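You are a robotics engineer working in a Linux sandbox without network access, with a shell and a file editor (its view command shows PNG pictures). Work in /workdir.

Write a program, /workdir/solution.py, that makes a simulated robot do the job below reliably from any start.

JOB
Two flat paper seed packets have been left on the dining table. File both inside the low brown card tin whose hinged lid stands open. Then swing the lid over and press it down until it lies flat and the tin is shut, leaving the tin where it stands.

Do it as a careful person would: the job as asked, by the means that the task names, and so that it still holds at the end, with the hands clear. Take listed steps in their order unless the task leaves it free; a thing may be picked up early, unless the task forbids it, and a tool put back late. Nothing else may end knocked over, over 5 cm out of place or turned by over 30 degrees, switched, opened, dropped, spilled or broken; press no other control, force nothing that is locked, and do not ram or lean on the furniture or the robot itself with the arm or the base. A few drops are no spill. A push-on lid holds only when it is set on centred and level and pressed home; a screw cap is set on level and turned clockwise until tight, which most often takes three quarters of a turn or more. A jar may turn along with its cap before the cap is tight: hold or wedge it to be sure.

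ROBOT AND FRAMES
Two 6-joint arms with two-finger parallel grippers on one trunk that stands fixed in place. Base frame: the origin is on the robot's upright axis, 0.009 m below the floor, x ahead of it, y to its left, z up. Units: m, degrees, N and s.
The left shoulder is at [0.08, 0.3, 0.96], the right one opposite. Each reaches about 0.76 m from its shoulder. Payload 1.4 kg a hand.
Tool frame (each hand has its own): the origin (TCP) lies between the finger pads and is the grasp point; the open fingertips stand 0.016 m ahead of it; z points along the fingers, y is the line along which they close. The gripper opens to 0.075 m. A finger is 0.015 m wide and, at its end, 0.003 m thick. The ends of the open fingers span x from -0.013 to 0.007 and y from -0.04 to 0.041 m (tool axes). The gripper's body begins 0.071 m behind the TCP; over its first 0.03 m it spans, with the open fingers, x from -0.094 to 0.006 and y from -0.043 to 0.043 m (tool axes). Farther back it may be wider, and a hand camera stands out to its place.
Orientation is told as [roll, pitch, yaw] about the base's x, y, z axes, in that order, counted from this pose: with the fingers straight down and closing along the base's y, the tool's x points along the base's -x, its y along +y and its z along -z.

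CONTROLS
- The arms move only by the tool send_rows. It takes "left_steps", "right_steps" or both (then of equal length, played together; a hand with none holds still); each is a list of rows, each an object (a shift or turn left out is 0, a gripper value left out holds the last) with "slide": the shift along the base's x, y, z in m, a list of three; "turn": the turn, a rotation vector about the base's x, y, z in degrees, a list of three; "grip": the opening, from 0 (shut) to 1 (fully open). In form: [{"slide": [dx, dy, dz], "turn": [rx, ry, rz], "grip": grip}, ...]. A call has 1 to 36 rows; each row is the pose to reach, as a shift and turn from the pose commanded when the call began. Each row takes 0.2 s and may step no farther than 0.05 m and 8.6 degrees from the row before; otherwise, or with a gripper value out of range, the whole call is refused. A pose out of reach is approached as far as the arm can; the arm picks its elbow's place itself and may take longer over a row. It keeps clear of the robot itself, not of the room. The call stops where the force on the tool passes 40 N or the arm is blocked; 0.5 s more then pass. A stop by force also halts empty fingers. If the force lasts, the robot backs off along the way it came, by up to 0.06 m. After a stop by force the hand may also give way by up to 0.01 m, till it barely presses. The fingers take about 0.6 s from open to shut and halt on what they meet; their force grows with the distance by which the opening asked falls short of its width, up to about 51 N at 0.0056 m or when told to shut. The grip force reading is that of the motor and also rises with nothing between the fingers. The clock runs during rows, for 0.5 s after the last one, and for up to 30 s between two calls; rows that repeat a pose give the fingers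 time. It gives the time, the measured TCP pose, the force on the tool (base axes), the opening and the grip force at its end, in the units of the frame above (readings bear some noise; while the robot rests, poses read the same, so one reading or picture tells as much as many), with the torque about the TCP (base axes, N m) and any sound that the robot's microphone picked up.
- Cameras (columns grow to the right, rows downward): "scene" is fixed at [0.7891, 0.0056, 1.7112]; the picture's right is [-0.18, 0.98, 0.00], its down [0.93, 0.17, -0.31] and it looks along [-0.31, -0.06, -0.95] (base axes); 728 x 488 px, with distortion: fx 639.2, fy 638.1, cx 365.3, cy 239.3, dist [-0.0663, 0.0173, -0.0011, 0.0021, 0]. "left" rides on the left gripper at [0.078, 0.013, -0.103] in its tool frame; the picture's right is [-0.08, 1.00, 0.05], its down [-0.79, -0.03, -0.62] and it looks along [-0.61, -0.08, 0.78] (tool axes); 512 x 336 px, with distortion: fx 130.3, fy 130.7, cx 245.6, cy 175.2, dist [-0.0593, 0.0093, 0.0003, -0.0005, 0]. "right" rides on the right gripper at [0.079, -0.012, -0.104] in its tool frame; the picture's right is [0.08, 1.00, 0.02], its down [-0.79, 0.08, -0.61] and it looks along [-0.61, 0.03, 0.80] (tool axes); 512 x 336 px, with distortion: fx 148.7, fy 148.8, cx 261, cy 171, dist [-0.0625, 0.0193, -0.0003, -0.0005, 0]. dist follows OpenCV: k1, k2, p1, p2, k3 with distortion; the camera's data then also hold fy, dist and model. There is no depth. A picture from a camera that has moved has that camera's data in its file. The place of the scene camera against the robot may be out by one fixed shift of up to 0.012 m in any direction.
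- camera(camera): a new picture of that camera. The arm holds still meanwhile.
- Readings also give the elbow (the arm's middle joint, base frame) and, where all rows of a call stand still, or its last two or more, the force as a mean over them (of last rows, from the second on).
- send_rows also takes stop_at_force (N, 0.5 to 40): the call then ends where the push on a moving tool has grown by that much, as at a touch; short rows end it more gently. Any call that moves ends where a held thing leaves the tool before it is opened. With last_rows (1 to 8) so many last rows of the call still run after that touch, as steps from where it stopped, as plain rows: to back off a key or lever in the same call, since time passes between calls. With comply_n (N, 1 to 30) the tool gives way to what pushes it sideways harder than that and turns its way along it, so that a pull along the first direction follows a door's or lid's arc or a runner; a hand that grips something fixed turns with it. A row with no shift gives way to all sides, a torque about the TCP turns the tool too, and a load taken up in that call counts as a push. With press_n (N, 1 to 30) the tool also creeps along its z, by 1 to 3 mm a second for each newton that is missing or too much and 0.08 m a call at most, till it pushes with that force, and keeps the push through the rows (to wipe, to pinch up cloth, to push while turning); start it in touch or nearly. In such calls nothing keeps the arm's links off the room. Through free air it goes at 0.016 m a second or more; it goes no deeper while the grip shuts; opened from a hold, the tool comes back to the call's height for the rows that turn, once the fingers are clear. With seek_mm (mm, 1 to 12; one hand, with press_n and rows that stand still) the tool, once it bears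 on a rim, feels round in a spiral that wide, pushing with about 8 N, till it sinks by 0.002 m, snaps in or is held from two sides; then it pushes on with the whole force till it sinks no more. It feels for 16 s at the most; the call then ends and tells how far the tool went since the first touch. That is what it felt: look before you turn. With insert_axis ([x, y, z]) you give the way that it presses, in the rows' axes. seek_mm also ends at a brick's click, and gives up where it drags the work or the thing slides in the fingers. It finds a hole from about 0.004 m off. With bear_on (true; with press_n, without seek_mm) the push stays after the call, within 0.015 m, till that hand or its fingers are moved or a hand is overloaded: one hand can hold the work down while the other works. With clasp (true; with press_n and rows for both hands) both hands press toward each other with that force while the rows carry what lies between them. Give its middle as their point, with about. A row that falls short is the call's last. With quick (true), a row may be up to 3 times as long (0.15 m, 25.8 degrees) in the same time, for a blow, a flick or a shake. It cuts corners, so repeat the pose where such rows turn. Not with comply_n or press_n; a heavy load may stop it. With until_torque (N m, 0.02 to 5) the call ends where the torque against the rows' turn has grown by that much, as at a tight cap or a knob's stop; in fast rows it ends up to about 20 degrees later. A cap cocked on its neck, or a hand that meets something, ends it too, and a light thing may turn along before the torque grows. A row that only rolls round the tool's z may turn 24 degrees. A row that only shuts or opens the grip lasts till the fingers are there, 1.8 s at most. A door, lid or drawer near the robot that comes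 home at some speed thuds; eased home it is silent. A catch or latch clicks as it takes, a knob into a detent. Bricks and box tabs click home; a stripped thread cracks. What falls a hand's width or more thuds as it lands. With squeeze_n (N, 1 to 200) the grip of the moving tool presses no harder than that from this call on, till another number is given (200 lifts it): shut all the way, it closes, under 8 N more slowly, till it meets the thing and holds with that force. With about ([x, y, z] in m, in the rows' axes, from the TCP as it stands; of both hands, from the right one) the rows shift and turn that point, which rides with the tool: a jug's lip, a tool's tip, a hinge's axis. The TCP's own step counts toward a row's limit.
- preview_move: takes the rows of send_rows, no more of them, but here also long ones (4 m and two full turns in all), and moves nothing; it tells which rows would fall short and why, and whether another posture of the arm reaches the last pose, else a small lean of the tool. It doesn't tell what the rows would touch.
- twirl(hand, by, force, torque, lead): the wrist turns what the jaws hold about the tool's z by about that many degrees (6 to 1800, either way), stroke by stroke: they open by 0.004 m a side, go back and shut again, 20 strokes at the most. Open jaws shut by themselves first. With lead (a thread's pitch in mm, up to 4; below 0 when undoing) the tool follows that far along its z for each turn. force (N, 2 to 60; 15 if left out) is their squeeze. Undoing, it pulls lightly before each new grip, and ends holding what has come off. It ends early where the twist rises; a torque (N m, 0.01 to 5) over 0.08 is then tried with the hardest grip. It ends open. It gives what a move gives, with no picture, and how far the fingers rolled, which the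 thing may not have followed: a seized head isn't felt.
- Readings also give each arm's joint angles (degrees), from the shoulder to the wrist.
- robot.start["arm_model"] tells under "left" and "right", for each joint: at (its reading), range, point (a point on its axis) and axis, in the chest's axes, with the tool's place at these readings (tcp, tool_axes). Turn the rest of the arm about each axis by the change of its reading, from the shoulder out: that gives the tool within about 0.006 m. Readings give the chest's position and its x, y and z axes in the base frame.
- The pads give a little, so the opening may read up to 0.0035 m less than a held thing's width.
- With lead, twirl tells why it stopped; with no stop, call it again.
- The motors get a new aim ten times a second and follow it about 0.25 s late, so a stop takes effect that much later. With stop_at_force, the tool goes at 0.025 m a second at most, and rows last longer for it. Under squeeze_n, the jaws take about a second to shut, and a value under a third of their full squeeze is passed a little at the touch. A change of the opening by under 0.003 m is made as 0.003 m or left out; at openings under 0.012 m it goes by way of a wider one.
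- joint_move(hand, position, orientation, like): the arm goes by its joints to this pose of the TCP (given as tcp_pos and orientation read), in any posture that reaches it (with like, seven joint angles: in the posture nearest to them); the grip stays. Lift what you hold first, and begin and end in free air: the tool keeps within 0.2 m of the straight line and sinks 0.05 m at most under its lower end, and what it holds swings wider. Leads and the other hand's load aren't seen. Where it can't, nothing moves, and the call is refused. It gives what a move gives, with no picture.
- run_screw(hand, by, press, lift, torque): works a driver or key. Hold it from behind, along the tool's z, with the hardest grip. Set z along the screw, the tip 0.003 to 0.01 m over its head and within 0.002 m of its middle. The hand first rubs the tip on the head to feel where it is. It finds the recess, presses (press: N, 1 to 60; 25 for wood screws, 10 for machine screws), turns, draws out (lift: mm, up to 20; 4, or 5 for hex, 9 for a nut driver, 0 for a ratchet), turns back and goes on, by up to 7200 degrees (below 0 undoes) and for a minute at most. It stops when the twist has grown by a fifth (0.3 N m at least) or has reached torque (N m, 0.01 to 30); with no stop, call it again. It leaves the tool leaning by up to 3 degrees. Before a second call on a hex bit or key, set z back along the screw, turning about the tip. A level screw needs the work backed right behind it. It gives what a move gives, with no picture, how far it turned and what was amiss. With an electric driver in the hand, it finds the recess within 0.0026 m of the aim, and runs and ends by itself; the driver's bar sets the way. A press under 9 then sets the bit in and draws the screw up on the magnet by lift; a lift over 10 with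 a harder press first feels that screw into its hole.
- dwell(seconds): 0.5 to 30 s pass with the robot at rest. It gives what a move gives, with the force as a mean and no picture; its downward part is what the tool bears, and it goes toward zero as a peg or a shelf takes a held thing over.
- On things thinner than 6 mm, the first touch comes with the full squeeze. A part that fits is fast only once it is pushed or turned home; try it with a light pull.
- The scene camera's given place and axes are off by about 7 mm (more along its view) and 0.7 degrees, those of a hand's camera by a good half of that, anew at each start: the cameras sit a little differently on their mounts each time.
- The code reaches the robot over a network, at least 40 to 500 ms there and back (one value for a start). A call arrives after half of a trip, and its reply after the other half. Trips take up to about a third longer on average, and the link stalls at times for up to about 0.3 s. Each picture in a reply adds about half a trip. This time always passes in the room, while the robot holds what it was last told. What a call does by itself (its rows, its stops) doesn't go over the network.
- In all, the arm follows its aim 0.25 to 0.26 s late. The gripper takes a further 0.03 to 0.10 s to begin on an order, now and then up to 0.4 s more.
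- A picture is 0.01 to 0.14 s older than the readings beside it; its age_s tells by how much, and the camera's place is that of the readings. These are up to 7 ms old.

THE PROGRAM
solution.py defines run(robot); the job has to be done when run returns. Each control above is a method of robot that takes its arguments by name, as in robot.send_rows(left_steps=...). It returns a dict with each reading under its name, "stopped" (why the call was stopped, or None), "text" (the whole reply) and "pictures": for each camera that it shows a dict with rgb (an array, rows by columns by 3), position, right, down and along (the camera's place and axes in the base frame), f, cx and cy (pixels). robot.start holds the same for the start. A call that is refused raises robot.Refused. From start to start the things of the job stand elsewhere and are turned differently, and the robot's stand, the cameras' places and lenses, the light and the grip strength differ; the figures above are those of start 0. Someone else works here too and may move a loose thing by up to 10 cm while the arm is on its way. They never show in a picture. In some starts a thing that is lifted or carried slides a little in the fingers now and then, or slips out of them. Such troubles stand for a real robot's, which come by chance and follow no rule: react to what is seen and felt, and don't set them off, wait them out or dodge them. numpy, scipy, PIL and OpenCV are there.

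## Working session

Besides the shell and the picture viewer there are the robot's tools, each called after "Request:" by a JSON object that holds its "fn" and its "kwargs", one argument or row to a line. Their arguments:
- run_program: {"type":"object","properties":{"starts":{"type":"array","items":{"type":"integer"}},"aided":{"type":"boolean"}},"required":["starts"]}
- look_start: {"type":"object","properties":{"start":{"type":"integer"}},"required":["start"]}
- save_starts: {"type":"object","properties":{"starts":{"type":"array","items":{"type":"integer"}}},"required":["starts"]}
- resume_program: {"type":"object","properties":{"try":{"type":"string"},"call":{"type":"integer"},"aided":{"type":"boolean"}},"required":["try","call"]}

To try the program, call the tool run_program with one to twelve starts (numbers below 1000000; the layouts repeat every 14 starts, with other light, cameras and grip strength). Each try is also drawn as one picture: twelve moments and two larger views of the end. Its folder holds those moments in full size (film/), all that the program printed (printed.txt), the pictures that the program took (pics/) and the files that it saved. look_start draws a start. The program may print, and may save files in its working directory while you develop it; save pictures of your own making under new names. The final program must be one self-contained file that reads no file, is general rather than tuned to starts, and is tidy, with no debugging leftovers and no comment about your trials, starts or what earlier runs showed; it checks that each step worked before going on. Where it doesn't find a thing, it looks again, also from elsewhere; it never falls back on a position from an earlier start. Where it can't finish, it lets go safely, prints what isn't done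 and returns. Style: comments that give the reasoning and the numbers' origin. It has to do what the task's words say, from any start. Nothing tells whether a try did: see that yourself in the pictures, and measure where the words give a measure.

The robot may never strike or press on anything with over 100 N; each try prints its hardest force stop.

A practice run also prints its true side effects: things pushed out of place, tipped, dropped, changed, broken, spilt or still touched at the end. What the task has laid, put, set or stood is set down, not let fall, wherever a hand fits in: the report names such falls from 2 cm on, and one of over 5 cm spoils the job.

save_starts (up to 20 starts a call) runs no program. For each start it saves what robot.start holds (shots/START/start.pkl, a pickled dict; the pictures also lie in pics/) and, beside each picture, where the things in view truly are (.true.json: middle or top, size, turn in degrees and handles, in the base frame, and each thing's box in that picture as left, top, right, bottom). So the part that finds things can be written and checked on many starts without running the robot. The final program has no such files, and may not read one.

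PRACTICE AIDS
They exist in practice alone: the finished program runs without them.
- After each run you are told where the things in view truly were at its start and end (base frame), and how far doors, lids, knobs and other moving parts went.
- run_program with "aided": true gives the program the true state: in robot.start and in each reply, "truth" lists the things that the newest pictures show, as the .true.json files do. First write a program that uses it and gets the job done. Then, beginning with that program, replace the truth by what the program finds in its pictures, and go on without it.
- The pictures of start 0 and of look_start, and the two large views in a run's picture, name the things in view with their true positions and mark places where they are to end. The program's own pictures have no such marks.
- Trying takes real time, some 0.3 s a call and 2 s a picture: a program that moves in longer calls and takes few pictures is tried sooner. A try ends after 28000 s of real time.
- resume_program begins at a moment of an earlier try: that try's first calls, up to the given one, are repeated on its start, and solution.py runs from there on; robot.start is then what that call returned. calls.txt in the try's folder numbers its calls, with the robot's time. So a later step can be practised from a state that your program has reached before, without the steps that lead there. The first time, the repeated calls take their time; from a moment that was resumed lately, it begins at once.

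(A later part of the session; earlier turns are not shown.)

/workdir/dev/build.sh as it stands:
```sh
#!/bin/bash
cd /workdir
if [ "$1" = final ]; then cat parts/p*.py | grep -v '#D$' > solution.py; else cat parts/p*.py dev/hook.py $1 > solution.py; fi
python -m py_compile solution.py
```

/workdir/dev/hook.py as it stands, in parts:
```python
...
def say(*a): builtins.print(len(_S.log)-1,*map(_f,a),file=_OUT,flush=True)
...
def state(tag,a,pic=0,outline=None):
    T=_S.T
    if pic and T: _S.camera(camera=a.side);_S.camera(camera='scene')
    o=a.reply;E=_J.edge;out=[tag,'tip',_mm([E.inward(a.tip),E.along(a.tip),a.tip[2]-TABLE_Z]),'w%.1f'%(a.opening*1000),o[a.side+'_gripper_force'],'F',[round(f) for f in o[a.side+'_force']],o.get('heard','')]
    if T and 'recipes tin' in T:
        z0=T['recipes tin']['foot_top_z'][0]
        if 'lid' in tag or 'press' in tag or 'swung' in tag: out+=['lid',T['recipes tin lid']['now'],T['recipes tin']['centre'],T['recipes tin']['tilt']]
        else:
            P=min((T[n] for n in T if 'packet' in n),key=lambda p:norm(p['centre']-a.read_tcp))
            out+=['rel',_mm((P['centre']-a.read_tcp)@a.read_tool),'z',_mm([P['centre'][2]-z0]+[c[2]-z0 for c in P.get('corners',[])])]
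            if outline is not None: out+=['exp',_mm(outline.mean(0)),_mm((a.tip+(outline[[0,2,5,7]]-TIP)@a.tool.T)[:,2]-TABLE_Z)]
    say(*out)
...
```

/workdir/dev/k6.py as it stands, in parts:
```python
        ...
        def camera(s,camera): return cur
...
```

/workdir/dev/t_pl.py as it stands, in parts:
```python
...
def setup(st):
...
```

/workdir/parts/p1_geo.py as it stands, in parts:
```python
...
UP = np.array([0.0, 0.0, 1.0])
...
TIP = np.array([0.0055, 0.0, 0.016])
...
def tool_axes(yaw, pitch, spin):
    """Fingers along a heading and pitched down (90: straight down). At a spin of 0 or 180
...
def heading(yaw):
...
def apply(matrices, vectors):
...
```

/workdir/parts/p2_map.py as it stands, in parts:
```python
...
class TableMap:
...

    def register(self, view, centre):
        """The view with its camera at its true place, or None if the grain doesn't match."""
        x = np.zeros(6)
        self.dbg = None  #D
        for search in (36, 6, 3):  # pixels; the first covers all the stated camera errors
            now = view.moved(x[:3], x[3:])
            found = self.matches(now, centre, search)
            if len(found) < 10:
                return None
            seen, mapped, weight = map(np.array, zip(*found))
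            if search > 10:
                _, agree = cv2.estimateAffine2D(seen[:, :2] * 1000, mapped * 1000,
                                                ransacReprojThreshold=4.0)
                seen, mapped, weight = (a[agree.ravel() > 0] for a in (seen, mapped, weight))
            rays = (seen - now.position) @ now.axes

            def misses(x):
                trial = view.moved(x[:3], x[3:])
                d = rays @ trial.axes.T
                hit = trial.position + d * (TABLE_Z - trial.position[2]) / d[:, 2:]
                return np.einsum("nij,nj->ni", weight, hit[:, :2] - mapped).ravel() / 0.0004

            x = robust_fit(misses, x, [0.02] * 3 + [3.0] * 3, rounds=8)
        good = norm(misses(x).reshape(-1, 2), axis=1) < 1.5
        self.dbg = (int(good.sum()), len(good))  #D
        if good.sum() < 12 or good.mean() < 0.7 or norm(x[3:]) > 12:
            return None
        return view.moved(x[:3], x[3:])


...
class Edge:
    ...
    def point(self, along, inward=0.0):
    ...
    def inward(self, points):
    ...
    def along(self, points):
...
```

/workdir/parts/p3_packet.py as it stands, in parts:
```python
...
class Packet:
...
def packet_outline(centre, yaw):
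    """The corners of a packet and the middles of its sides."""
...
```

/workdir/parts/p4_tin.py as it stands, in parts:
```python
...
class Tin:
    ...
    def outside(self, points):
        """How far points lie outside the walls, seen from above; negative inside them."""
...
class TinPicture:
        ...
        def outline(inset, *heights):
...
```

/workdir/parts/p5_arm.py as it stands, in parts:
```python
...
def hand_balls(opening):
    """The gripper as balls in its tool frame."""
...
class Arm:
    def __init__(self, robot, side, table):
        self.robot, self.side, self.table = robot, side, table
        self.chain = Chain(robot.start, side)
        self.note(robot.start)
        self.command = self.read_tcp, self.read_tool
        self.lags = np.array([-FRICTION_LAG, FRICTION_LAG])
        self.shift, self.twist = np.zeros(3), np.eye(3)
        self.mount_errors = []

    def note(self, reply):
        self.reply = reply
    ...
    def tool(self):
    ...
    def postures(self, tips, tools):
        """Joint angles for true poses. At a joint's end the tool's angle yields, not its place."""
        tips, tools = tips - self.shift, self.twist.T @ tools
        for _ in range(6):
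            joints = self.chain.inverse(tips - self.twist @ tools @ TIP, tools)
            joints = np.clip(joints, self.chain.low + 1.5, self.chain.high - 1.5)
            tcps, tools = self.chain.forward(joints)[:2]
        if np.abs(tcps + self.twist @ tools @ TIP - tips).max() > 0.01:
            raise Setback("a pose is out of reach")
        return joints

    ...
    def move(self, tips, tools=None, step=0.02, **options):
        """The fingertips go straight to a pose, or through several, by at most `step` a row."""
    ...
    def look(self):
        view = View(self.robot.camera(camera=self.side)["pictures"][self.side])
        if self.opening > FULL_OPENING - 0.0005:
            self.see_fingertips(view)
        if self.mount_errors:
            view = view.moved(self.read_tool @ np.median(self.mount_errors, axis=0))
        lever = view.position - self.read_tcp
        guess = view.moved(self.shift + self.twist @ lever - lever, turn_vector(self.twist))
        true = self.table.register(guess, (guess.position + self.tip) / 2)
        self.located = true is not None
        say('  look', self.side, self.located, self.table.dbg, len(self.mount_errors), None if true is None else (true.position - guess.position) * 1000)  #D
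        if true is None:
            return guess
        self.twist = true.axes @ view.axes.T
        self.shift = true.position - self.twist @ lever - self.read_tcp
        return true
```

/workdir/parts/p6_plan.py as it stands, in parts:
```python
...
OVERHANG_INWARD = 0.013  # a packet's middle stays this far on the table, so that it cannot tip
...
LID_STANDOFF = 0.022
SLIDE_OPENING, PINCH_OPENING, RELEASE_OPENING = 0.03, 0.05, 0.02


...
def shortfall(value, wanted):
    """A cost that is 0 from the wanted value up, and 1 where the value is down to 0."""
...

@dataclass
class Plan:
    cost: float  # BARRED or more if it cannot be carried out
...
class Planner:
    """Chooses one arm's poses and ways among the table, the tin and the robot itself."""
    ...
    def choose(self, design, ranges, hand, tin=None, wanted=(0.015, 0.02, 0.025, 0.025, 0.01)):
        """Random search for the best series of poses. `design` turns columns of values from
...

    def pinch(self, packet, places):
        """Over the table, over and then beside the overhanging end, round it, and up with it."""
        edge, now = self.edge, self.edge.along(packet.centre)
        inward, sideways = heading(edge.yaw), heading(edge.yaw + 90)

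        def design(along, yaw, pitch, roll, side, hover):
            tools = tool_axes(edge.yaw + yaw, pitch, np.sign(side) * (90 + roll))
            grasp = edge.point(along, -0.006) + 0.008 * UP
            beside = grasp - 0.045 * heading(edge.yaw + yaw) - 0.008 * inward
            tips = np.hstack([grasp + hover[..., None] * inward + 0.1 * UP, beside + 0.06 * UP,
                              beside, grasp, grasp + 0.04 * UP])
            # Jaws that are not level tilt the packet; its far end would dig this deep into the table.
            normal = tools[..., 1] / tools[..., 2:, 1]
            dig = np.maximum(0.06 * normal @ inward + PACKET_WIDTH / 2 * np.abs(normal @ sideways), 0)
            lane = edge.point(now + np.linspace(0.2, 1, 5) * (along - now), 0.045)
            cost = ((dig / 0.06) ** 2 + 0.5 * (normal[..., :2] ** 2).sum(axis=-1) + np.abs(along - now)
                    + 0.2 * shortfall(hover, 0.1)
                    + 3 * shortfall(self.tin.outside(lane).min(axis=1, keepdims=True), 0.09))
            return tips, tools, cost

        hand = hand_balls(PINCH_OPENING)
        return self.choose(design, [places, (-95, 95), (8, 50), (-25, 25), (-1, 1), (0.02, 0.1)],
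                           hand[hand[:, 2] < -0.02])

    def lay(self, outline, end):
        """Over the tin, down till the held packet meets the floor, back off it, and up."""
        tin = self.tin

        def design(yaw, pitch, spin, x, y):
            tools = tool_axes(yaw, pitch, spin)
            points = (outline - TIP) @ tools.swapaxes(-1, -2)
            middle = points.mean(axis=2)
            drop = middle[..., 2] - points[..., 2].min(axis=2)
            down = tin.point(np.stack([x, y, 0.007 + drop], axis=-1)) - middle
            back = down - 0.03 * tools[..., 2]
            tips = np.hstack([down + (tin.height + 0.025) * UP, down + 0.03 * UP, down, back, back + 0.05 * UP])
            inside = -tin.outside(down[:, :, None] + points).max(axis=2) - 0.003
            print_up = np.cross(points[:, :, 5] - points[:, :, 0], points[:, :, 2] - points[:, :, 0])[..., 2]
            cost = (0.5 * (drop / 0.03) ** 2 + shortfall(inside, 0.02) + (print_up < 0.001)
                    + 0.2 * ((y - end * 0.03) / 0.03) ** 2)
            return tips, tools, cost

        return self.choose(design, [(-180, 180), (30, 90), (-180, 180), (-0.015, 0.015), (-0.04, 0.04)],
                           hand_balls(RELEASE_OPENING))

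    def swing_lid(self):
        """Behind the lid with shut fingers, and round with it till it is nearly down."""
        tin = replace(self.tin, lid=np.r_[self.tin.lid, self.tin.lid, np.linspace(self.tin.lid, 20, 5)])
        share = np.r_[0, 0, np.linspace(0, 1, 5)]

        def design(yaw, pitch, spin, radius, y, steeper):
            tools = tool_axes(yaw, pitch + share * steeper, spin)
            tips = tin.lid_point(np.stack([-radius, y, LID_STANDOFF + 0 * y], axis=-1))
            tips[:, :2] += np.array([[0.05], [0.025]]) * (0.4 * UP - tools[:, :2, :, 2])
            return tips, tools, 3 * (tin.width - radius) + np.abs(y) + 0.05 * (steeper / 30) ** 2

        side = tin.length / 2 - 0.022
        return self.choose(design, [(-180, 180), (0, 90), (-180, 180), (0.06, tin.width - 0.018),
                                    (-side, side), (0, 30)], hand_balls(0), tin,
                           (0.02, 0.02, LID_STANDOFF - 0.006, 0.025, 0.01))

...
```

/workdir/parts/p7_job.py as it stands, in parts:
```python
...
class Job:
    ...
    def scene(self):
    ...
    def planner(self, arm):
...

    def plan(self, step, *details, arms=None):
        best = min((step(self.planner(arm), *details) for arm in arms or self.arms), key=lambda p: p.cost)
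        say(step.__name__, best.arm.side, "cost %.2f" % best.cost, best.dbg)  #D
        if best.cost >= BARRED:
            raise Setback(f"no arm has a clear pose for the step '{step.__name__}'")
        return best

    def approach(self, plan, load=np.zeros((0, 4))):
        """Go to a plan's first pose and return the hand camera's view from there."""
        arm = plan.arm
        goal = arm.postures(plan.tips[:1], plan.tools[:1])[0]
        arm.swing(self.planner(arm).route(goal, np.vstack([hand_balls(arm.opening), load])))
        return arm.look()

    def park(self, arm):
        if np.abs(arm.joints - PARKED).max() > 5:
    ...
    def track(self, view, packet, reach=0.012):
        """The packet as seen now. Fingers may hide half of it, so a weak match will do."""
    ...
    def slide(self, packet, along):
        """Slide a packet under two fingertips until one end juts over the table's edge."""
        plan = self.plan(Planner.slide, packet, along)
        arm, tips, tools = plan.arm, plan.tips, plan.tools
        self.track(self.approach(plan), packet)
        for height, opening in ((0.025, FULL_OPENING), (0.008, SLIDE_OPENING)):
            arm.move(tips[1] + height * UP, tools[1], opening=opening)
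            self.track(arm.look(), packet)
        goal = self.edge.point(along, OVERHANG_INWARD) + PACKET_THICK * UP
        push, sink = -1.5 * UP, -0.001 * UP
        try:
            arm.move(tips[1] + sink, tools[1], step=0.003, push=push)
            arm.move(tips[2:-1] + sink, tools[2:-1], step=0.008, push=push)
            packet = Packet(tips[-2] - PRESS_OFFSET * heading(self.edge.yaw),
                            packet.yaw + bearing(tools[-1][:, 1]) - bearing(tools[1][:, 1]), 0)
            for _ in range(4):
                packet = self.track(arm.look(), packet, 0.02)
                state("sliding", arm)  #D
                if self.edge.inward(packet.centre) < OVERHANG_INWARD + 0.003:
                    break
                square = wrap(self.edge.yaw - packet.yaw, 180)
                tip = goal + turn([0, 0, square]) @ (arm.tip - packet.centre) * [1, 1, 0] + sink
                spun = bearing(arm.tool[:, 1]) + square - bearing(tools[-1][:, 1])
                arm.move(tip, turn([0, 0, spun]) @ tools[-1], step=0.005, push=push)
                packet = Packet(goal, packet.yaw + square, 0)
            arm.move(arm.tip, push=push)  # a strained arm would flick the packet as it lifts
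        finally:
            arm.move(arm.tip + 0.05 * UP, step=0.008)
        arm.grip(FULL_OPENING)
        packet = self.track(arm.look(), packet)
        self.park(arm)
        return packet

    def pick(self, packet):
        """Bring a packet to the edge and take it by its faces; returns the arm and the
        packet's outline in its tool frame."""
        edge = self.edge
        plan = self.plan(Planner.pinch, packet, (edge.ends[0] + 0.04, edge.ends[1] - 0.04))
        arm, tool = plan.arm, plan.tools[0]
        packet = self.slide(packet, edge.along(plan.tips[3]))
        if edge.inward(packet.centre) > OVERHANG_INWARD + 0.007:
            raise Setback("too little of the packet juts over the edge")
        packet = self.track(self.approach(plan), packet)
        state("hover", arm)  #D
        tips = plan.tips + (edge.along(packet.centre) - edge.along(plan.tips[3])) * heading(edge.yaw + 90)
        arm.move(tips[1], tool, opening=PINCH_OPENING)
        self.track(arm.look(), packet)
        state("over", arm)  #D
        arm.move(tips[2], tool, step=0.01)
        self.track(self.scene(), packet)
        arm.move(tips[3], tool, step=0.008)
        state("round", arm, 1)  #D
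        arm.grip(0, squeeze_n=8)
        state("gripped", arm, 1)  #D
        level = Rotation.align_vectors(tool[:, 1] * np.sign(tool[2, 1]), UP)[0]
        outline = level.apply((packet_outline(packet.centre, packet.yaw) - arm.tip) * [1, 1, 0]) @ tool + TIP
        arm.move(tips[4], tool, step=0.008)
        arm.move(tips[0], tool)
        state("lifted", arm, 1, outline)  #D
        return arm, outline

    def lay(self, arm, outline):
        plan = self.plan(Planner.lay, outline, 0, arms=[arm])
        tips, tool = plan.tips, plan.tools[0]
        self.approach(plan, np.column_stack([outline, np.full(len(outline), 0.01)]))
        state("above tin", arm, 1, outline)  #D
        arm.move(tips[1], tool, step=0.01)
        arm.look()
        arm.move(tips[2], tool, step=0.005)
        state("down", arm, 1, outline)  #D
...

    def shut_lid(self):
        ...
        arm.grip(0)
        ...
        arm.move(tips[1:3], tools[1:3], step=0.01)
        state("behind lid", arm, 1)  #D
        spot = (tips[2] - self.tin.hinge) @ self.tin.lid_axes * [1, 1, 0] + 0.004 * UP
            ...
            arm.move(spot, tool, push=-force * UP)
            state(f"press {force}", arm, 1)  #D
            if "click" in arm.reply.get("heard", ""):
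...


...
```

View /workdir/pics/z.png

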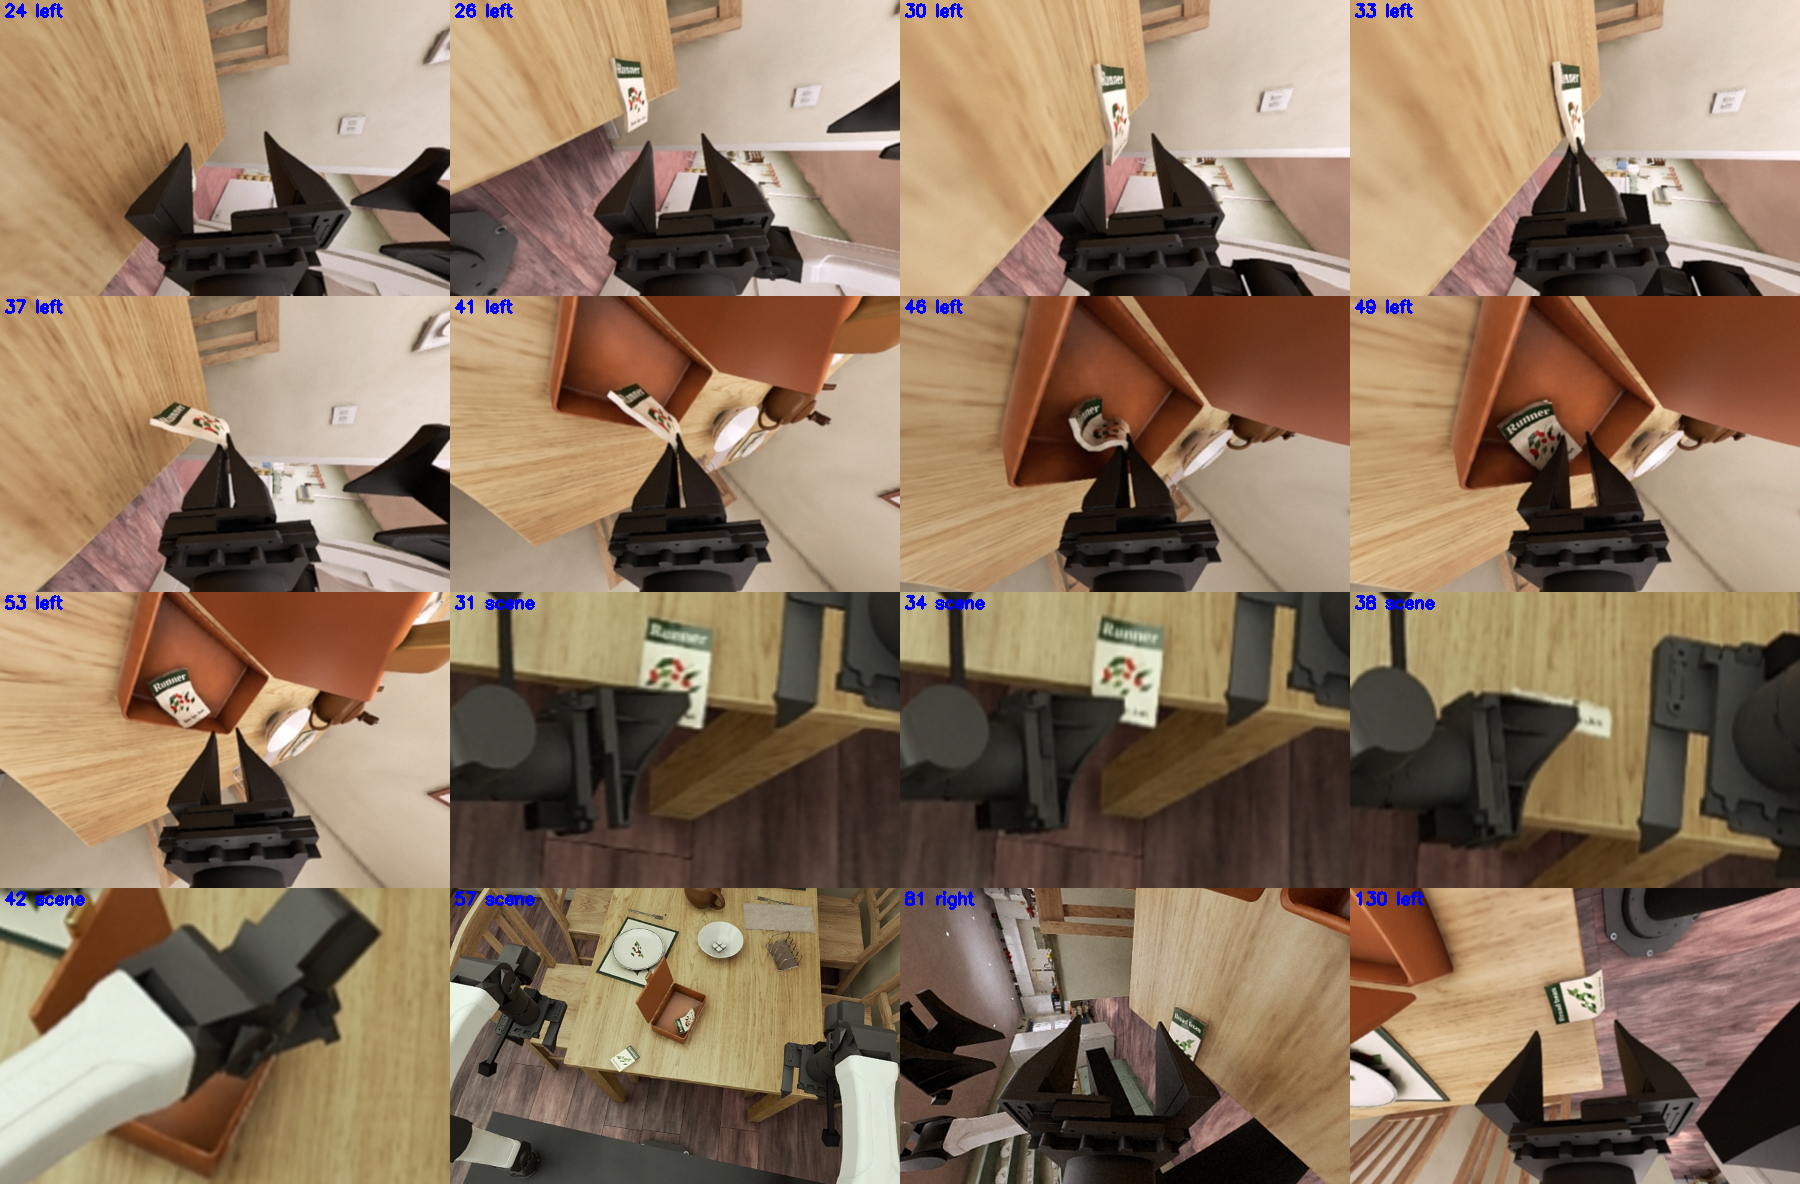

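```bash
cd /workdir && python - <<'E'
s=open('parts/p6_plan.py').read()
i=s.index('    def lay(');j=s.index('    def swing_lid(')
s=s[:i]+'''    def lay(self, outline, end):
        """Over the tin, into it, down onto its floor, back off the packet, and up.

        The walls keep the jaws steep, and the limp packet sags toward their lower side. So the
        last stretch runs square to the jaws: the floor then straightens the packet, where a
        plain descent would curl it."""
        tin = self.tin
        face = np.cross(outline[5] - outline[0], outline[2] - outline[0])

        def design(yaw, pitch, spin, x, y):
            tools = tool_axes(yaw, pitch, spin)
            normal = tools @ face / norm(face)
            points = (outline - TIP) @ tools[:, 0].swapaxes(1, 2)
            lowest = points[..., 2:].min(axis=1, keepdims=True)
            rise = points[..., 2:] - lowest
            lying = points - rise * normal / (1.001 + normal[..., 2:])  # once it has tipped flat
            down = (tin.point(np.stack([x, y, 0.001 - lowest[..., 0]], axis=-1))
                    - lying.mean(axis=1, keepdims=True) * [1, 1, 0])
            near, back = down + 0.025 * normal + 0.012 * UP, down - 0.035 * tools[..., 2]
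            tips = np.hstack([near + (tin.height + 0.02) * UP, near, down, back, back + 0.06 * UP])
            cost = ((rise.mean(axis=1) / 0.04) ** 2 + 3 * (normal[..., 2] - 0.45) ** 2
                    + shortfall(-tin.outside(down + lying).max(axis=1, keepdims=True), 0.018)
                    + shortfall(-tin.outside(near + points).max(axis=1, keepdims=True), 0.018)
                    + 0.05 * ((y - end * 0.03) / 0.03) ** 2)
            return tips, tools, cost

        return self.choose(design, [(-180, 180), (35, 90), (-180, 180), (-0.02, 0.02), (-0.04, 0.04)],
                           hand_balls(RELEASE_OPENING), wanted=(0.008, 0.015, 0.02, 0.025, 0.01))

'''+s[j:]
s=s.replace('0.03, 0.05, 0.02\n','0.03, 0.055, 0.025\n')
s=s.replace('edge.point(along, -0.006) + 0.008 * UP','edge.point(along, -0.005) + 0.008 * UP')
s=s.replace('grasp + 0.04 * UP])','grasp + 0.04 * UP + 0.015 * inward])')
open('parts/p6_plan.py','w').write(s)

s=open('parts/p7_job.py').read()
s=s.replace('''                if self.edge.inward(packet.centre) < OVERHANG_INWARD + 0.003:''','''                if self.edge.inward(packet.centre) < OVERHANG_INWARD + 0.006:''')
s=s.replace('''                packet = Packet(goal, packet.yaw + square, 0)
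''','''                packet = Packet(goal, packet.yaw + square, 0)
                goal = goal - 0.002 * heading(self.edge.yaw)  # friction holds the soft wrist back
''')
s=s.replace('OVERHANG_INWARD + 0.007','OVERHANG_INWARD + 0.009')
s=s.replace('''        packet = self.track(self.approach(plan), packet)
        state("hover", arm)  #D
''','''        self.approach(plan)
''')
s=s.replace('''        self.track(self.scene(), packet)
''','')
s=s.replace('''        arm.look()
        arm.move(tips[2], tool, step=0.005)''','''        arm.look()
        state("near", arm, 0, outline)  #D
        arm.move(tips[2], tool, step=0.005)''')
s=s.replace('''        state("round", arm, 1)  #D
''','').replace('state("sliding", arm)','state("drag", arm)').replace('state("above tin", arm, 1,','state("above tin", arm, 0,').replace('state("behind lid", arm, 1)','state("behind lid", arm)').replace('state(f"press {force}", arm, 1)','state(f"press {force}", arm)').replace('range(6):','range(4):')
open('parts/p7_job.py','w').write(s)

s=open('parts/p2_map.py').read()
s=s.replace('def register(self, view, centre):','def register(self, view, centre, doubt):').replace('[0.02] * 3 + [3.0] * 3','doubt * np.repeat([0.02, 3.0], 3)')
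open('parts/p2_map.py','w').write(s)
s=open('parts/p5_arm.py').read()
s=s.replace('''        true = self.table.register(guess, (guess.position + self.tip) / 2)''','''        doubt = min(1, 0.1 + np.abs(self.joints - self.located_at).max() / 150)
        true = self.table.register(guess, (guess.position + self.tip) / 2, doubt)''')
s=s.replace('''        self.mount_errors = []
''','''        self.mount_errors = []
        self.located_at = np.full(6, np.inf)
''').replace('''        self.twist = true.axes @ view.axes.T
''','''        self.located_at = self.joints
        self.twist = true.axes @ view.axes.T
''')
s=s.replace("        say('  look'","        if true is None or self.table.dbg[0] < 40 or doubt < 0.4 and norm(true.position - guess.position) > 0.003: say('  look'")
open('parts/p5_arm.py','w').write(s)
s=open('dev/hook.py').read()
s=s.replace(";_S.camera(camera='scene')","")
open('dev/hook.py','w').write(s)
E
dev/build.sh; export OMP_NUM_THREADS=1 OPENBLAS_NUM_THREADS=1; python dev/t_pl.py 0 1 2 3 4 5 6 > /tmp/a.txt 2>&1 & python dev/t_pl.py 7 8 9 10 11 12 13 > /tmp/b.txt 2>&1; wait; cat /tmp/a.txt /tmp/b.txt | grep -v '  lid' | sed 's/| slide[^|]*//'
```

```text
== 0 edge -1 0.36 tin 0.64 -0.01 105 | 
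  pinch@-0.25 L 0.13(0.4) -0.24 -84 20 1.54 0.27 | lay 2.21 [ 7. 35. 42.] | 
  pinch@0.19 R 0.12(0.4) 0.22 83 18 3 -0.65 | lay 1.07 [ 75.  37. -52.] | 
== 1 edge 5 0.37 tin 0.64 0.05 -90 | 
  pinch@0.17 R 0.07(0.3) 0.17 82 16 1.05 -0.02 | lay 2.40 [  6.  35. -52.] | 
  pinch@-0.13 L 0.17(0.4) -0.18 -85 20 0.39 0.83 | lay 1.31 [-72.  38.  61.] | 
== 2 edge 1 0.30 tin 0.54 -0.02 -5 | 
  pinch@0.22 R 0.41(0.7) 0.22 95 32 -9 -0.51 | lay 0.62 [ 19.  60. -57.] | 
== 3 edge -7 0.30 tin 0.55 -0.17 -54 | 
  pinch@-0.11 L 0.48(0.7) -0.18 -94 29 -12 0.04 | lay 0.98 [-68.  38.  48.] | 
  pinch@0.21 R 0.39(0.6) 0.22 94 32 -7 -0.92 | lay 0.51 [-34.  63. -63.] | 
== 4 edge -5 0.40 tin 0.63 -0.06 -2 | 
  pinch@0.20 R 0.06(0.1) 0.20 83 16 3 -0.82 | lay 0.91 [  5.  48. -61.] | 
  pinch@-0.22 L 0.03(0.4) -0.22 -78 12 7 0.93 | lay 1.13 [-12.  35.  43.] | 
== 5 edge -5 0.33 tin 0.55 -0.07 80 | 
  pinch@0.14 R 0.38(0.5) 0.30 89 21 -6 -0.49 | lay 0.93 [ 82.  35. -49.] | 
  pinch@-0.23 L 0.29(0.4) -0.22 -90 28 -6 0.99 | lay 1.62 [-12.  40.  57.] | 
== 6 edge -3 0.35 tin 0.56 0.00 64 | 
  pinch@-0.12 L 0.17(0.4) -0.14 -88 19 -4 0.41 | lay 1.76 [28. 35. 38.] | 
  pinch@0.13 R 0.23(0.3) 0.18 89 21 -5 -0.15 | lay 0.77 [ 77.  55. -63.] | 
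== 7 edge -41 0.25 tin 0.44 -0.03 23 | 
  pinch@0.10 L 0.70(4.8) 0.05 -81 42 -24 -0.62 | lay 0.65 [-31.  51. -61.] | 
  pinch@0.47 L 0.04(0.2) 0.47 -19 8 0.35 -0.50 | lay 1.12 [-34.  42. -67.] | 
== 8 edge -1 0.30 tin 0.52 -0.10 -107 | 
  pinch@-0.24 L 0.48(0.7) -0.20 -95 31 -11 0.36 | lay 1.04 [-60.  43.  59.] | 
  pinch@0.11 R 0.51(0.6) 0.19 95 32 -11 -0.70 | lay 1.40 [-50.  56. -40.] | 
== 9 edge 4 0.30 tin 0.55 -0.11 116 | 
  pinch@-0.20 L 0.48(0.6) -0.25 -91 36 -1.79 0.31 | lay 12.52 [-19.  35.  56.] | 
  pinch@0.22 R 0.41(0.7) 0.22 95 31 -11 -0.95 | lay 1.10 [ 77.  41. -51.] | 
== 10 edge -5 0.31 tin 0.53 -0.10 -11 | 
  pinch@-0.29 L 0.46(0.8) -0.23 -93 31 -7 0.71 | lay 0.77 [-29.  52.  57.] | 
  pinch@0.14 L 0.29(0.4) 0.31 -76 14 16 0.18 | lay 1.01 [-14.  35.  52.] | 
== 11 edge 5 0.37 tin 0.53 0.07 14 | 
  pinch@-0.14 L 0.16(0.3) -0.17 -85 22 -1.49 0.52 | lay 0.68 [13. 64. 82.] | 
  pinch@0.16 R 0.09(0.2) 0.16 84 16 1.80 -0.41 | lay 0.92 [ 19.  51. -69.] | 
== 12 edge -6 0.33 tin 0.58 -0.07 72 | 
  pinch@-0.20 L 0.27(0.5) -0.19 -91 23 -9 0.42 | lay 2.06 [-21.  43.  56.] | 
  pinch@0.13 R 0.39(0.5) 0.26 89 29 -3 -0.85 | lay 0.92 [ 81.  35. -47.] | 
== 13 edge 4 0.40 tin 0.61 0.04 76 | 
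  pinch@-0.25 L 0.04(0.1) -0.25 -81 14 4 0.29 | lay 1.63 [-17.  40.  57.] | 
  pinch@0.14 R 0.10(0.4) 0.15 83 15 1.50 -0.76 | lay 0.77 [ 75.  48. -67.] | 
```

```bash
cd /workdir && python - <<'E'
s=open('parts/p6_plan.py').read()
s=s.replace('def pinch(self, packet, places):','def pinch(self, packet, side):').replace('def design(along, yaw, pitch, roll, side, hover):','def design(along, yaw, pitch, roll, hover):').replace('np.sign(side) * (90 + roll)','side * (90 + roll)')
s=s.replace('''        return self.choose(design, [places, (-95, 95), (8, 50), (-25, 25), (-1, 1), (0.02, 0.1)],
                           hand[hand[:, 2] < -0.02])
''','''        plan = self.choose(design, [(edge.ends[0] + 0.04, edge.ends[1] - 0.04), (-95, 95), (8, 50),
                                    (-25, 25), (0.02, 0.1)], hand[hand[:, 2] < -0.02])
        # How the packet sits in the hand decides how well it can be laid down.
        ready = Packet(edge.point(edge.along(plan.tips[3]), OVERHANG_INWARD), edge.yaw, 0)
        plan.own = plan.cost  #D
        plan.cost += self.lay(held_outline(ready, plan.tips[3], plan.tools[3]), 0).cost
        return plan
''')
s=s.replace('''@dataclass
class Plan:''','''def held_outline(packet, tip, tool):
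    """A packet's outline in the tool frame, once jaws at this pose have shut on it."""
    tilt = Rotation.align_vectors(tool[:, 1] * np.sign(tool[2, 1]), UP)[0]
    return tilt.apply((packet_outline(packet.centre, packet.yaw) - tip) * [1, 1, 0]) @ tool + TIP


@dataclass
class Plan:''')
open('parts/p6_plan.py','w').write(s)
s=open('parts/p7_job.py').read()
i=s.index('    def plan(');j=s.index('        say(step')
s=s[:i]+'''    def plan(self, step, *variants, arms=None):
        best = min((step(self.planner(arm), *details) for arm in arms or self.arms
                    for details in variants or [()]), key=lambda p: p.cost)
'''+s[j:]
s=s.replace('Planner.slide, packet, along)','Planner.slide, (packet, along))').replace('Planner.pinch, packet, (edge.ends[0] + 0.04, edge.ends[1] - 0.04))','Planner.pinch, (packet, 1), (packet, -1))').replace('Planner.lay, outline, 0, arms','Planner.lay, (outline, 0), arms')
i=s.index('        level = Rot');j=s.index('        arm.move(tips[4], tool, step=0.008)')
s=s[:i]+'        outline = held_outline(packet, arm.tip, arm.tool)\n'+s[j:]
open('parts/p7_job.py','w').write(s)
E
cat > dev/t_pl2.py <<'E'
from t_pl import *
for st in map(int,sys.argv[1:]):
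    v,e,t,A,P,C=setup(st);print('== %d edge %.0f %.2f tin %.2f %.2f %.0f'%(st,e.yaw,e.distance,t.x,t.y,t.yaw))
    PL=[Planner(a,o,e,t,C) for a,o in (A,A[::-1])]
    for p in P:
        r=[]
        for q in PL:
            for s in (1,-1):
                pl=q.pinch(p,s);r.append((pl.cost,'%s%+d %.2f+%.2f @%.2f %s lay%s'%(q.arm.side[0],s,pl.own,pl.cost-pl.own,pl.dbg[0],pl.dbg[1:4].astype(int),q.dbg[:3].astype(int))))
        print(' %.2f'%e.along(p.centre),' | '.join(x[1] for x in sorted(r)[:2]))
E
export OMP_NUM_THREADS=1 OPENBLAS_NUM_THREADS=1; python dev/t_pl2.py 0 1 16 3 4 5 6 > /tmp/a.txt 2>&1 & python dev/t_pl2.py 7 8 9 10 11 12 13 > /tmp/b.txt 2>&1; wait; cat /tmp/a.txt /tmp/b.txt | tr -s ' '; dev/build.sh
```

```text
== 0 edge -1 0.36 tin 0.64 -0.01 105
 -0.25 r-1 0.42+1.05 @-0.25 [81 13 15] lay[ 69 35 -52] | r+1 0.20+1.70 @-0.25 [-68 16 24] lay[22 44 62]
 0.19 r-1 0.11+1.06 @0.22 [84 16 1] lay[ 68 35 -53] | r+1 0.64+1.43 @0.19 [ 86 42 -21] lay[74 38 38]
== 1 edge 5 0.37 tin 0.64 0.05 -90
 0.17 l+1 0.46+1.42 @-0.12 [-88 20 -5] lay[-56 35 51] | l-1 0.24+1.66 @0.25 [69 15 22] lay[-68 35 -32]
 -0.13 l-1 0.61+0.57 @-0.30 [-48 27 -12] lay[-26 46 -34] | l+1 0.16+1.40 @-0.13 [-87 21 -4] lay[-44 38 58]
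== 16 edge 1 0.31 tin 0.55 -0.00 -5
 -0.13 l+1 0.44+0.86 @-0.16 [-94 30 -10] lay[-18 59 68] | r-1 0.44+0.98 @-0.28 [82 13 7] lay[ 1 45 -61]
 0.23 r-1 0.38+0.95 @0.24 [93 31 -7] lay[ 10 50 -62] | l-1 0.64+0.89 @0.23 [-91 42 -20] lay[ -29 63 -109]
== 3 edge -7 0.30 tin 0.55 -0.17 -54
 -0.11 r-1 0.71+0.76 @0.22 [93 32 -6] lay[-40 59 -70] | l+1 0.45+1.11 @-0.13 [-94 26 -13] lay[-68 35 49]
 0.21 r-1 0.39+0.78 @0.23 [94 32 -7] lay[-35 59 -69] | l+1 0.43+1.02 @0.25 [-78 13 20] lay[-58 35 50]
== 4 edge -5 0.40 tin 0.63 -0.06 -2
 0.20 r-1 0.07+0.96 @0.20 [83 16 2] lay[ 6 49 -67] | l+1 0.09+0.99 @0.20 [36 13 -2] lay[-67 35 39]
 -0.22 r+1 0.25+0.76 @-0.22 [-62 14 24] lay[ 27 55 100] | r-1 0.42+0.65 @-0.14 [-43 20 10] lay[ 69 40 -32]
== 5 edge -5 0.33 tin 0.55 -0.07 80
 0.14 r+1 0.69+0.62 @0.19 [ 85 42 -20] lay[78 63 88] | r-1 0.37+1.06 @0.25 [88 29 -2] lay[ 79 35 -50]
 -0.23 r+1 0.47+0.66 @-0.24 [-82 26 9] lay[71 56 75] | r-1 0.65+0.94 @-0.23 [-84 43 -18] lay[ 16 49 -69]
== 6 edge -3 0.35 tin 0.56 0.00 64
 -0.12 r-1 0.39+0.81 @-0.28 [80 14 15] lay[ 59 60 -83] | r+1 0.34+0.98 @-0.27 [-75 16 22] lay[61 52 76]
 0.13 r-1 0.24+0.86 @0.20 [87 20 -4] lay[ 68 57 -75] | r+1 0.58+1.01 @-0.28 [-76 15 18] lay[63 48 69]
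== 7 edge -41 0.25 tin 0.44 -0.03 23
 0.10 l-1 0.72+1.00 @0.05 [-81 41 -23] lay[-37 46 -67] | l+1 1.51+1.04 @0.16 [-51 29 -21] lay[28 46 28]
 0.47 r-1 0.34+0.68 @0.44 [45 21 -4] lay[-18 35 -46] | r+1 0.17+0.91 @0.49 [ 31 9 -18] lay[49 41 35]
== 8 edge -1 0.30 tin 0.52 -0.10 -107
 -0.24 l+1 0.47+1.32 @-0.20 [-95 30 -11] lay[-63 48 53] | l-1 0.73+1.20 @-0.17 [-92 42 -20] lay[ -72 59 -141]
 0.11 l-1 0.64+0.90 @0.11 [-95 42 -21] lay[ -65 58 -132] | l+1 0.73+1.28 @-0.15 [-95 30 -12] lay[-59 43 59]
== 9 edge 4 0.30 tin 0.55 -0.11 116
 -0.20 r+1 0.64+1.26 @-0.20 [ 95 42 -20] lay[ 82 57 143] | r-1 0.78+1.33 @0.13 [ 94 28 -13] lay[ 70 42 -55]
 0.22 r-1 0.40+1.34 @0.23 [94 31 -8] lay[ 72 41 -55] | r+1 0.65+1.32 @0.22 [ 92 42 -20] lay[ 81 56 137]
== 10 edge -5 0.31 tin 0.53 -0.10 -11
 -0.29 l+1 0.45+1.08 @-0.22 [-93 29 -9] lay[-24 48 61] | r-1 0.83+0.90 @-0.22 [-90 46 -17] lay[ -31 66 -108]
 0.14 r-1 0.45+0.85 @0.21 [93 31 -6] lay[ -2 65 -78] | l+1 0.28+1.16 @0.29 [-74 10 10] lay[-13 35 38]
== 11 edge 5 0.37 tin 0.53 0.07 14
 -0.14 l+1 0.15+0.78 @-0.16 [-85 20 0] lay[14 62 85] | r-1 0.50+0.73 @-0.29 [-43 18 8] lay[ 85 40 -31]
 0.16 r-1 0.07+0.98 @0.17 [83 15 0] lay[ 19 52 -69] | l-1 0.22+0.90 @0.27 [70 12 17] lay[ -3 56 -89]
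== 12 edge -6 0.33 tin 0.58 -0.07 72
 -0.20 r+1 0.61+0.87 @-0.18 [-84 40 15] lay[52 53 65] | r-1 0.67+1.13 @0.30 [88 20 -4] lay[ 82 35 -50]
 0.13 r-1 0.39+1.18 @0.26 [90 23 -8] lay[ 78 35 -51] | r+1 0.64+1.01 @0.13 [ 87 41 -22] lay[67 61 82]
== 13 edge 4 0.40 tin 0.61 0.04 76
 -0.25 r+1 0.15+0.44 @-0.27 [41 15 2] lay[ 2 38 30] | r-1 0.09+0.72 @-0.26 [-38 12 -1] lay[ 51 44 -32]
 0.14 l+1 0.34+0.43 @0.14 [43 19 10] lay[ 2 39 33] | r+1 0.41+0.42 @0.07 [ 45 24 -14] lay[ 8 42 35]
```

Request:
{"fn": "run_program", "kwargs": {
  "starts": [0,9,4,7],
  "aided": true
}}

```text
start 0: the program ran to its end; ended at 249 s after 106 calls; force stops 0; side effects: none; picture: runs/014_start0/film.png
truly, at the start (base frame, m): packet of broad bean seed middle [0.575, 0.177, 0.761], turned 174.0 degrees; recipes tin middle [0.646, -0.005, 0.786], turned 15.0 degrees; packet of runner seed middle [0.593, -0.255, 0.761], turned -101.0 degrees; recipes tin lid middle [0.628, 0.064, 0.879], turned to 97.4 degrees (shut 0.0, open 105.0); tea plate middle [0.81, 0.232, 0.774], turned -175.0 degrees; place mat middle [0.81, 0.232, 0.761], turned -175.0 degrees; sugar lump middle [0.797, -0.15, 0.779], turned -42.0 degrees
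truly, at the end (base frame, m): packet of broad bean seed middle [0.608, -0.006, 0.767]; recipes tin middle [0.646, -0.005, 0.786], turned 15.0 degrees; packet of runner seed middle [0.623, -0.003, 0.765]; recipes tin lid middle [0.628, 0.064, 0.879], turned to 97.5 degrees (shut 0.0, open 105.0); sugar lump middle [0.797, -0.15, 0.779], turned -42.0 degrees; sugar lump middle [0.811, -0.135, 0.779], turned -42.0 degrees; sugar bowl middle [0.811, -0.149, 0.791], turned -42.0 degrees; sugar lump middle [0.81, -0.163, 0.779], turned -42.0 degrees; sugar lump middle [0.825, -0.148, 0.779], turned -42.0 degrees; tea plate middle [0.81, 0.232, 0.774], turned -175.0 degrees; place mat middle [0.81, 0.232, 0.761], turned -175.0 degrees; toast rack middle [0.853, -0.294, 0.79], turned 33.0 degrees
truly, parts that move: recipes tin lid turns from 0 (shut) to 105 (open) degrees: 97.4 at the start, 97.4 to 97.5 on the way, 97.5 at the end
Setback: the packet is no longer where it was
Setback: the packet is no longer where it was

start 9: the program ran to its end; ended at 196 s after 87 calls; force stops 0; side effects: none; picture: runs/014_start9/film.png
truly, at the start (base frame, m): packet of broad bean seed middle [0.519, 0.262, 0.745], turned -152.0 degrees; recipes tin middle [0.556, -0.102, 0.768], turned 25.0 degrees; packet of runner seed middle [0.383, -0.174, 0.745], turned -55.0 degrees; recipes tin lid middle [0.526, -0.039, 0.858], turned to 97.1 degrees (shut 0.0, open 105.0)
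truly, at the end (base frame, m): packet of broad bean seed middle [0.359, 0.269, 0.744]; recipes tin middle [0.556, -0.102, 0.768], turned 25.0 degrees; packet of runner seed middle [0.554, -0.106, 0.75]; recipes tin lid middle [0.526, -0.039, 0.858], turned to 97.1 degrees (shut 0.0, open 105.0); tea plate middle [0.722, 0.336, 0.757], turned -178.0 degrees; place mat middle [0.722, 0.336, 0.745], turned -178.0 degrees
truly, parts that move: recipes tin lid turns from 0 (shut) to 105 (open) degrees: 97.1 at the start, 97.1 to 97.1 on the way, 97.1 at the end
Setback: the packet is no longer where it was
Setback: the packet is no longer where it was
Setback: the packet is no longer where it was

start 4: the program ran to its end; ended at 184 s after 78 calls; force stops 0; side effects: none; picture: runs/014_start4/film.png
truly, at the start (base frame, m): packet of broad bean seed middle [0.481, 0.156, 0.76], turned -105.0 degrees; recipes tin middle [0.624, -0.059, 0.783], turned -91.0 degrees; packet of runner seed middle [0.641, -0.273, 0.76], turned 86.0 degrees; recipes tin lid middle [0.685, -0.06, 0.87], turned to 92.5 degrees (shut 0.0, open 105.0); sugar lump middle [0.81, -0.187, 0.778], turned 19.0 degrees; sugar lump middle [0.817, -0.207, 0.778], turned 19.0 degrees; sugar bowl middle [0.822, -0.194, 0.79], turned 19.0 degrees
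truly, at the end (base frame, m): packet of broad bean seed middle [0.619, -0.066, 0.768]; recipes tin middle [0.624, -0.059, 0.783], turned -91.0 degrees; packet of runner seed middle [0.435, -0.168, 0.76]; recipes tin lid middle [0.685, -0.06, 0.87], turned to 92.5 degrees (shut 0.0, open 105.0); sugar lump middle [0.81, -0.187, 0.778], turned 19.0 degrees; sugar lump middle [0.817, -0.207, 0.778], turned 19.0 degrees; sugar bowl middle [0.822, -0.194, 0.79], turned 19.0 degrees; sugar lump middle [0.829, -0.18, 0.778], turned 19.0 degrees; sugar lump middle [0.835, -0.201, 0.778], turned 19.0 degrees
truly, parts that move: recipes tin lid turns from 0 (shut) to 105 (open) degrees: 92.5 at the start, 92.5 to 92.5 on the way, 92.5 at the end
Setback: the packet is no longer where it was
Setback: the packet is no longer where it was
Setback: the packet is no longer where it was

start 7: the program ran to its end; ended at 249 s after 115 calls; force stops 1, the hardest at 40 N; side effects: none; picture: runs/014_start7/film.png
truly, at the start (base frame, m): packet of broad bean seed middle [0.583, 0.145, 0.744], turned 33.0 degrees; recipes tin middle [0.45, -0.022, 0.768], turned -68.0 degrees; packet of runner seed middle [0.418, -0.215, 0.744], turned -119.0 degrees; recipes tin lid middle [0.51, 0.003, 0.861], turned to 92.2 degrees (shut 0.0, open 105.0)
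truly, at the end (base frame, m): packet of broad bean seed middle [0.583, 0.145, 0.744], turned 33.0 degrees; recipes tin middle [0.451, -0.024, 0.768], turned -68.0 degrees; packet of runner seed middle [0.458, -0.071, 0.748]; recipes tin lid middle [0.511, 0.001, 0.861], turned to 92.3 degrees (shut 0.0, open 105.0); sugar lump middle [0.669, -0.333, 0.761], turned -65.0 degrees; sugar lump middle [0.689, -0.324, 0.761], turned -65.0 degrees; sugar bowl middle [0.683, -0.337, 0.773], turned -65.0 degrees; sugar lump middle [0.677, -0.35, 0.761], turned -65.0 degrees; sugar lump middle [0.697, -0.342, 0.761], turned -65.0 degrees
truly, parts that move: recipes tin lid turns from 0 (shut) to 105 (open) degrees: 92.2 at the start, 92.2 to 92.3 on the way, 92.3 at the end
Setback: the packet is no longer where it was
Setback: stopped in row 1 (left hand): the force on the tool passed its limit at 40 N (the readings are from after the stop); the commanded pose is now the measured one
```

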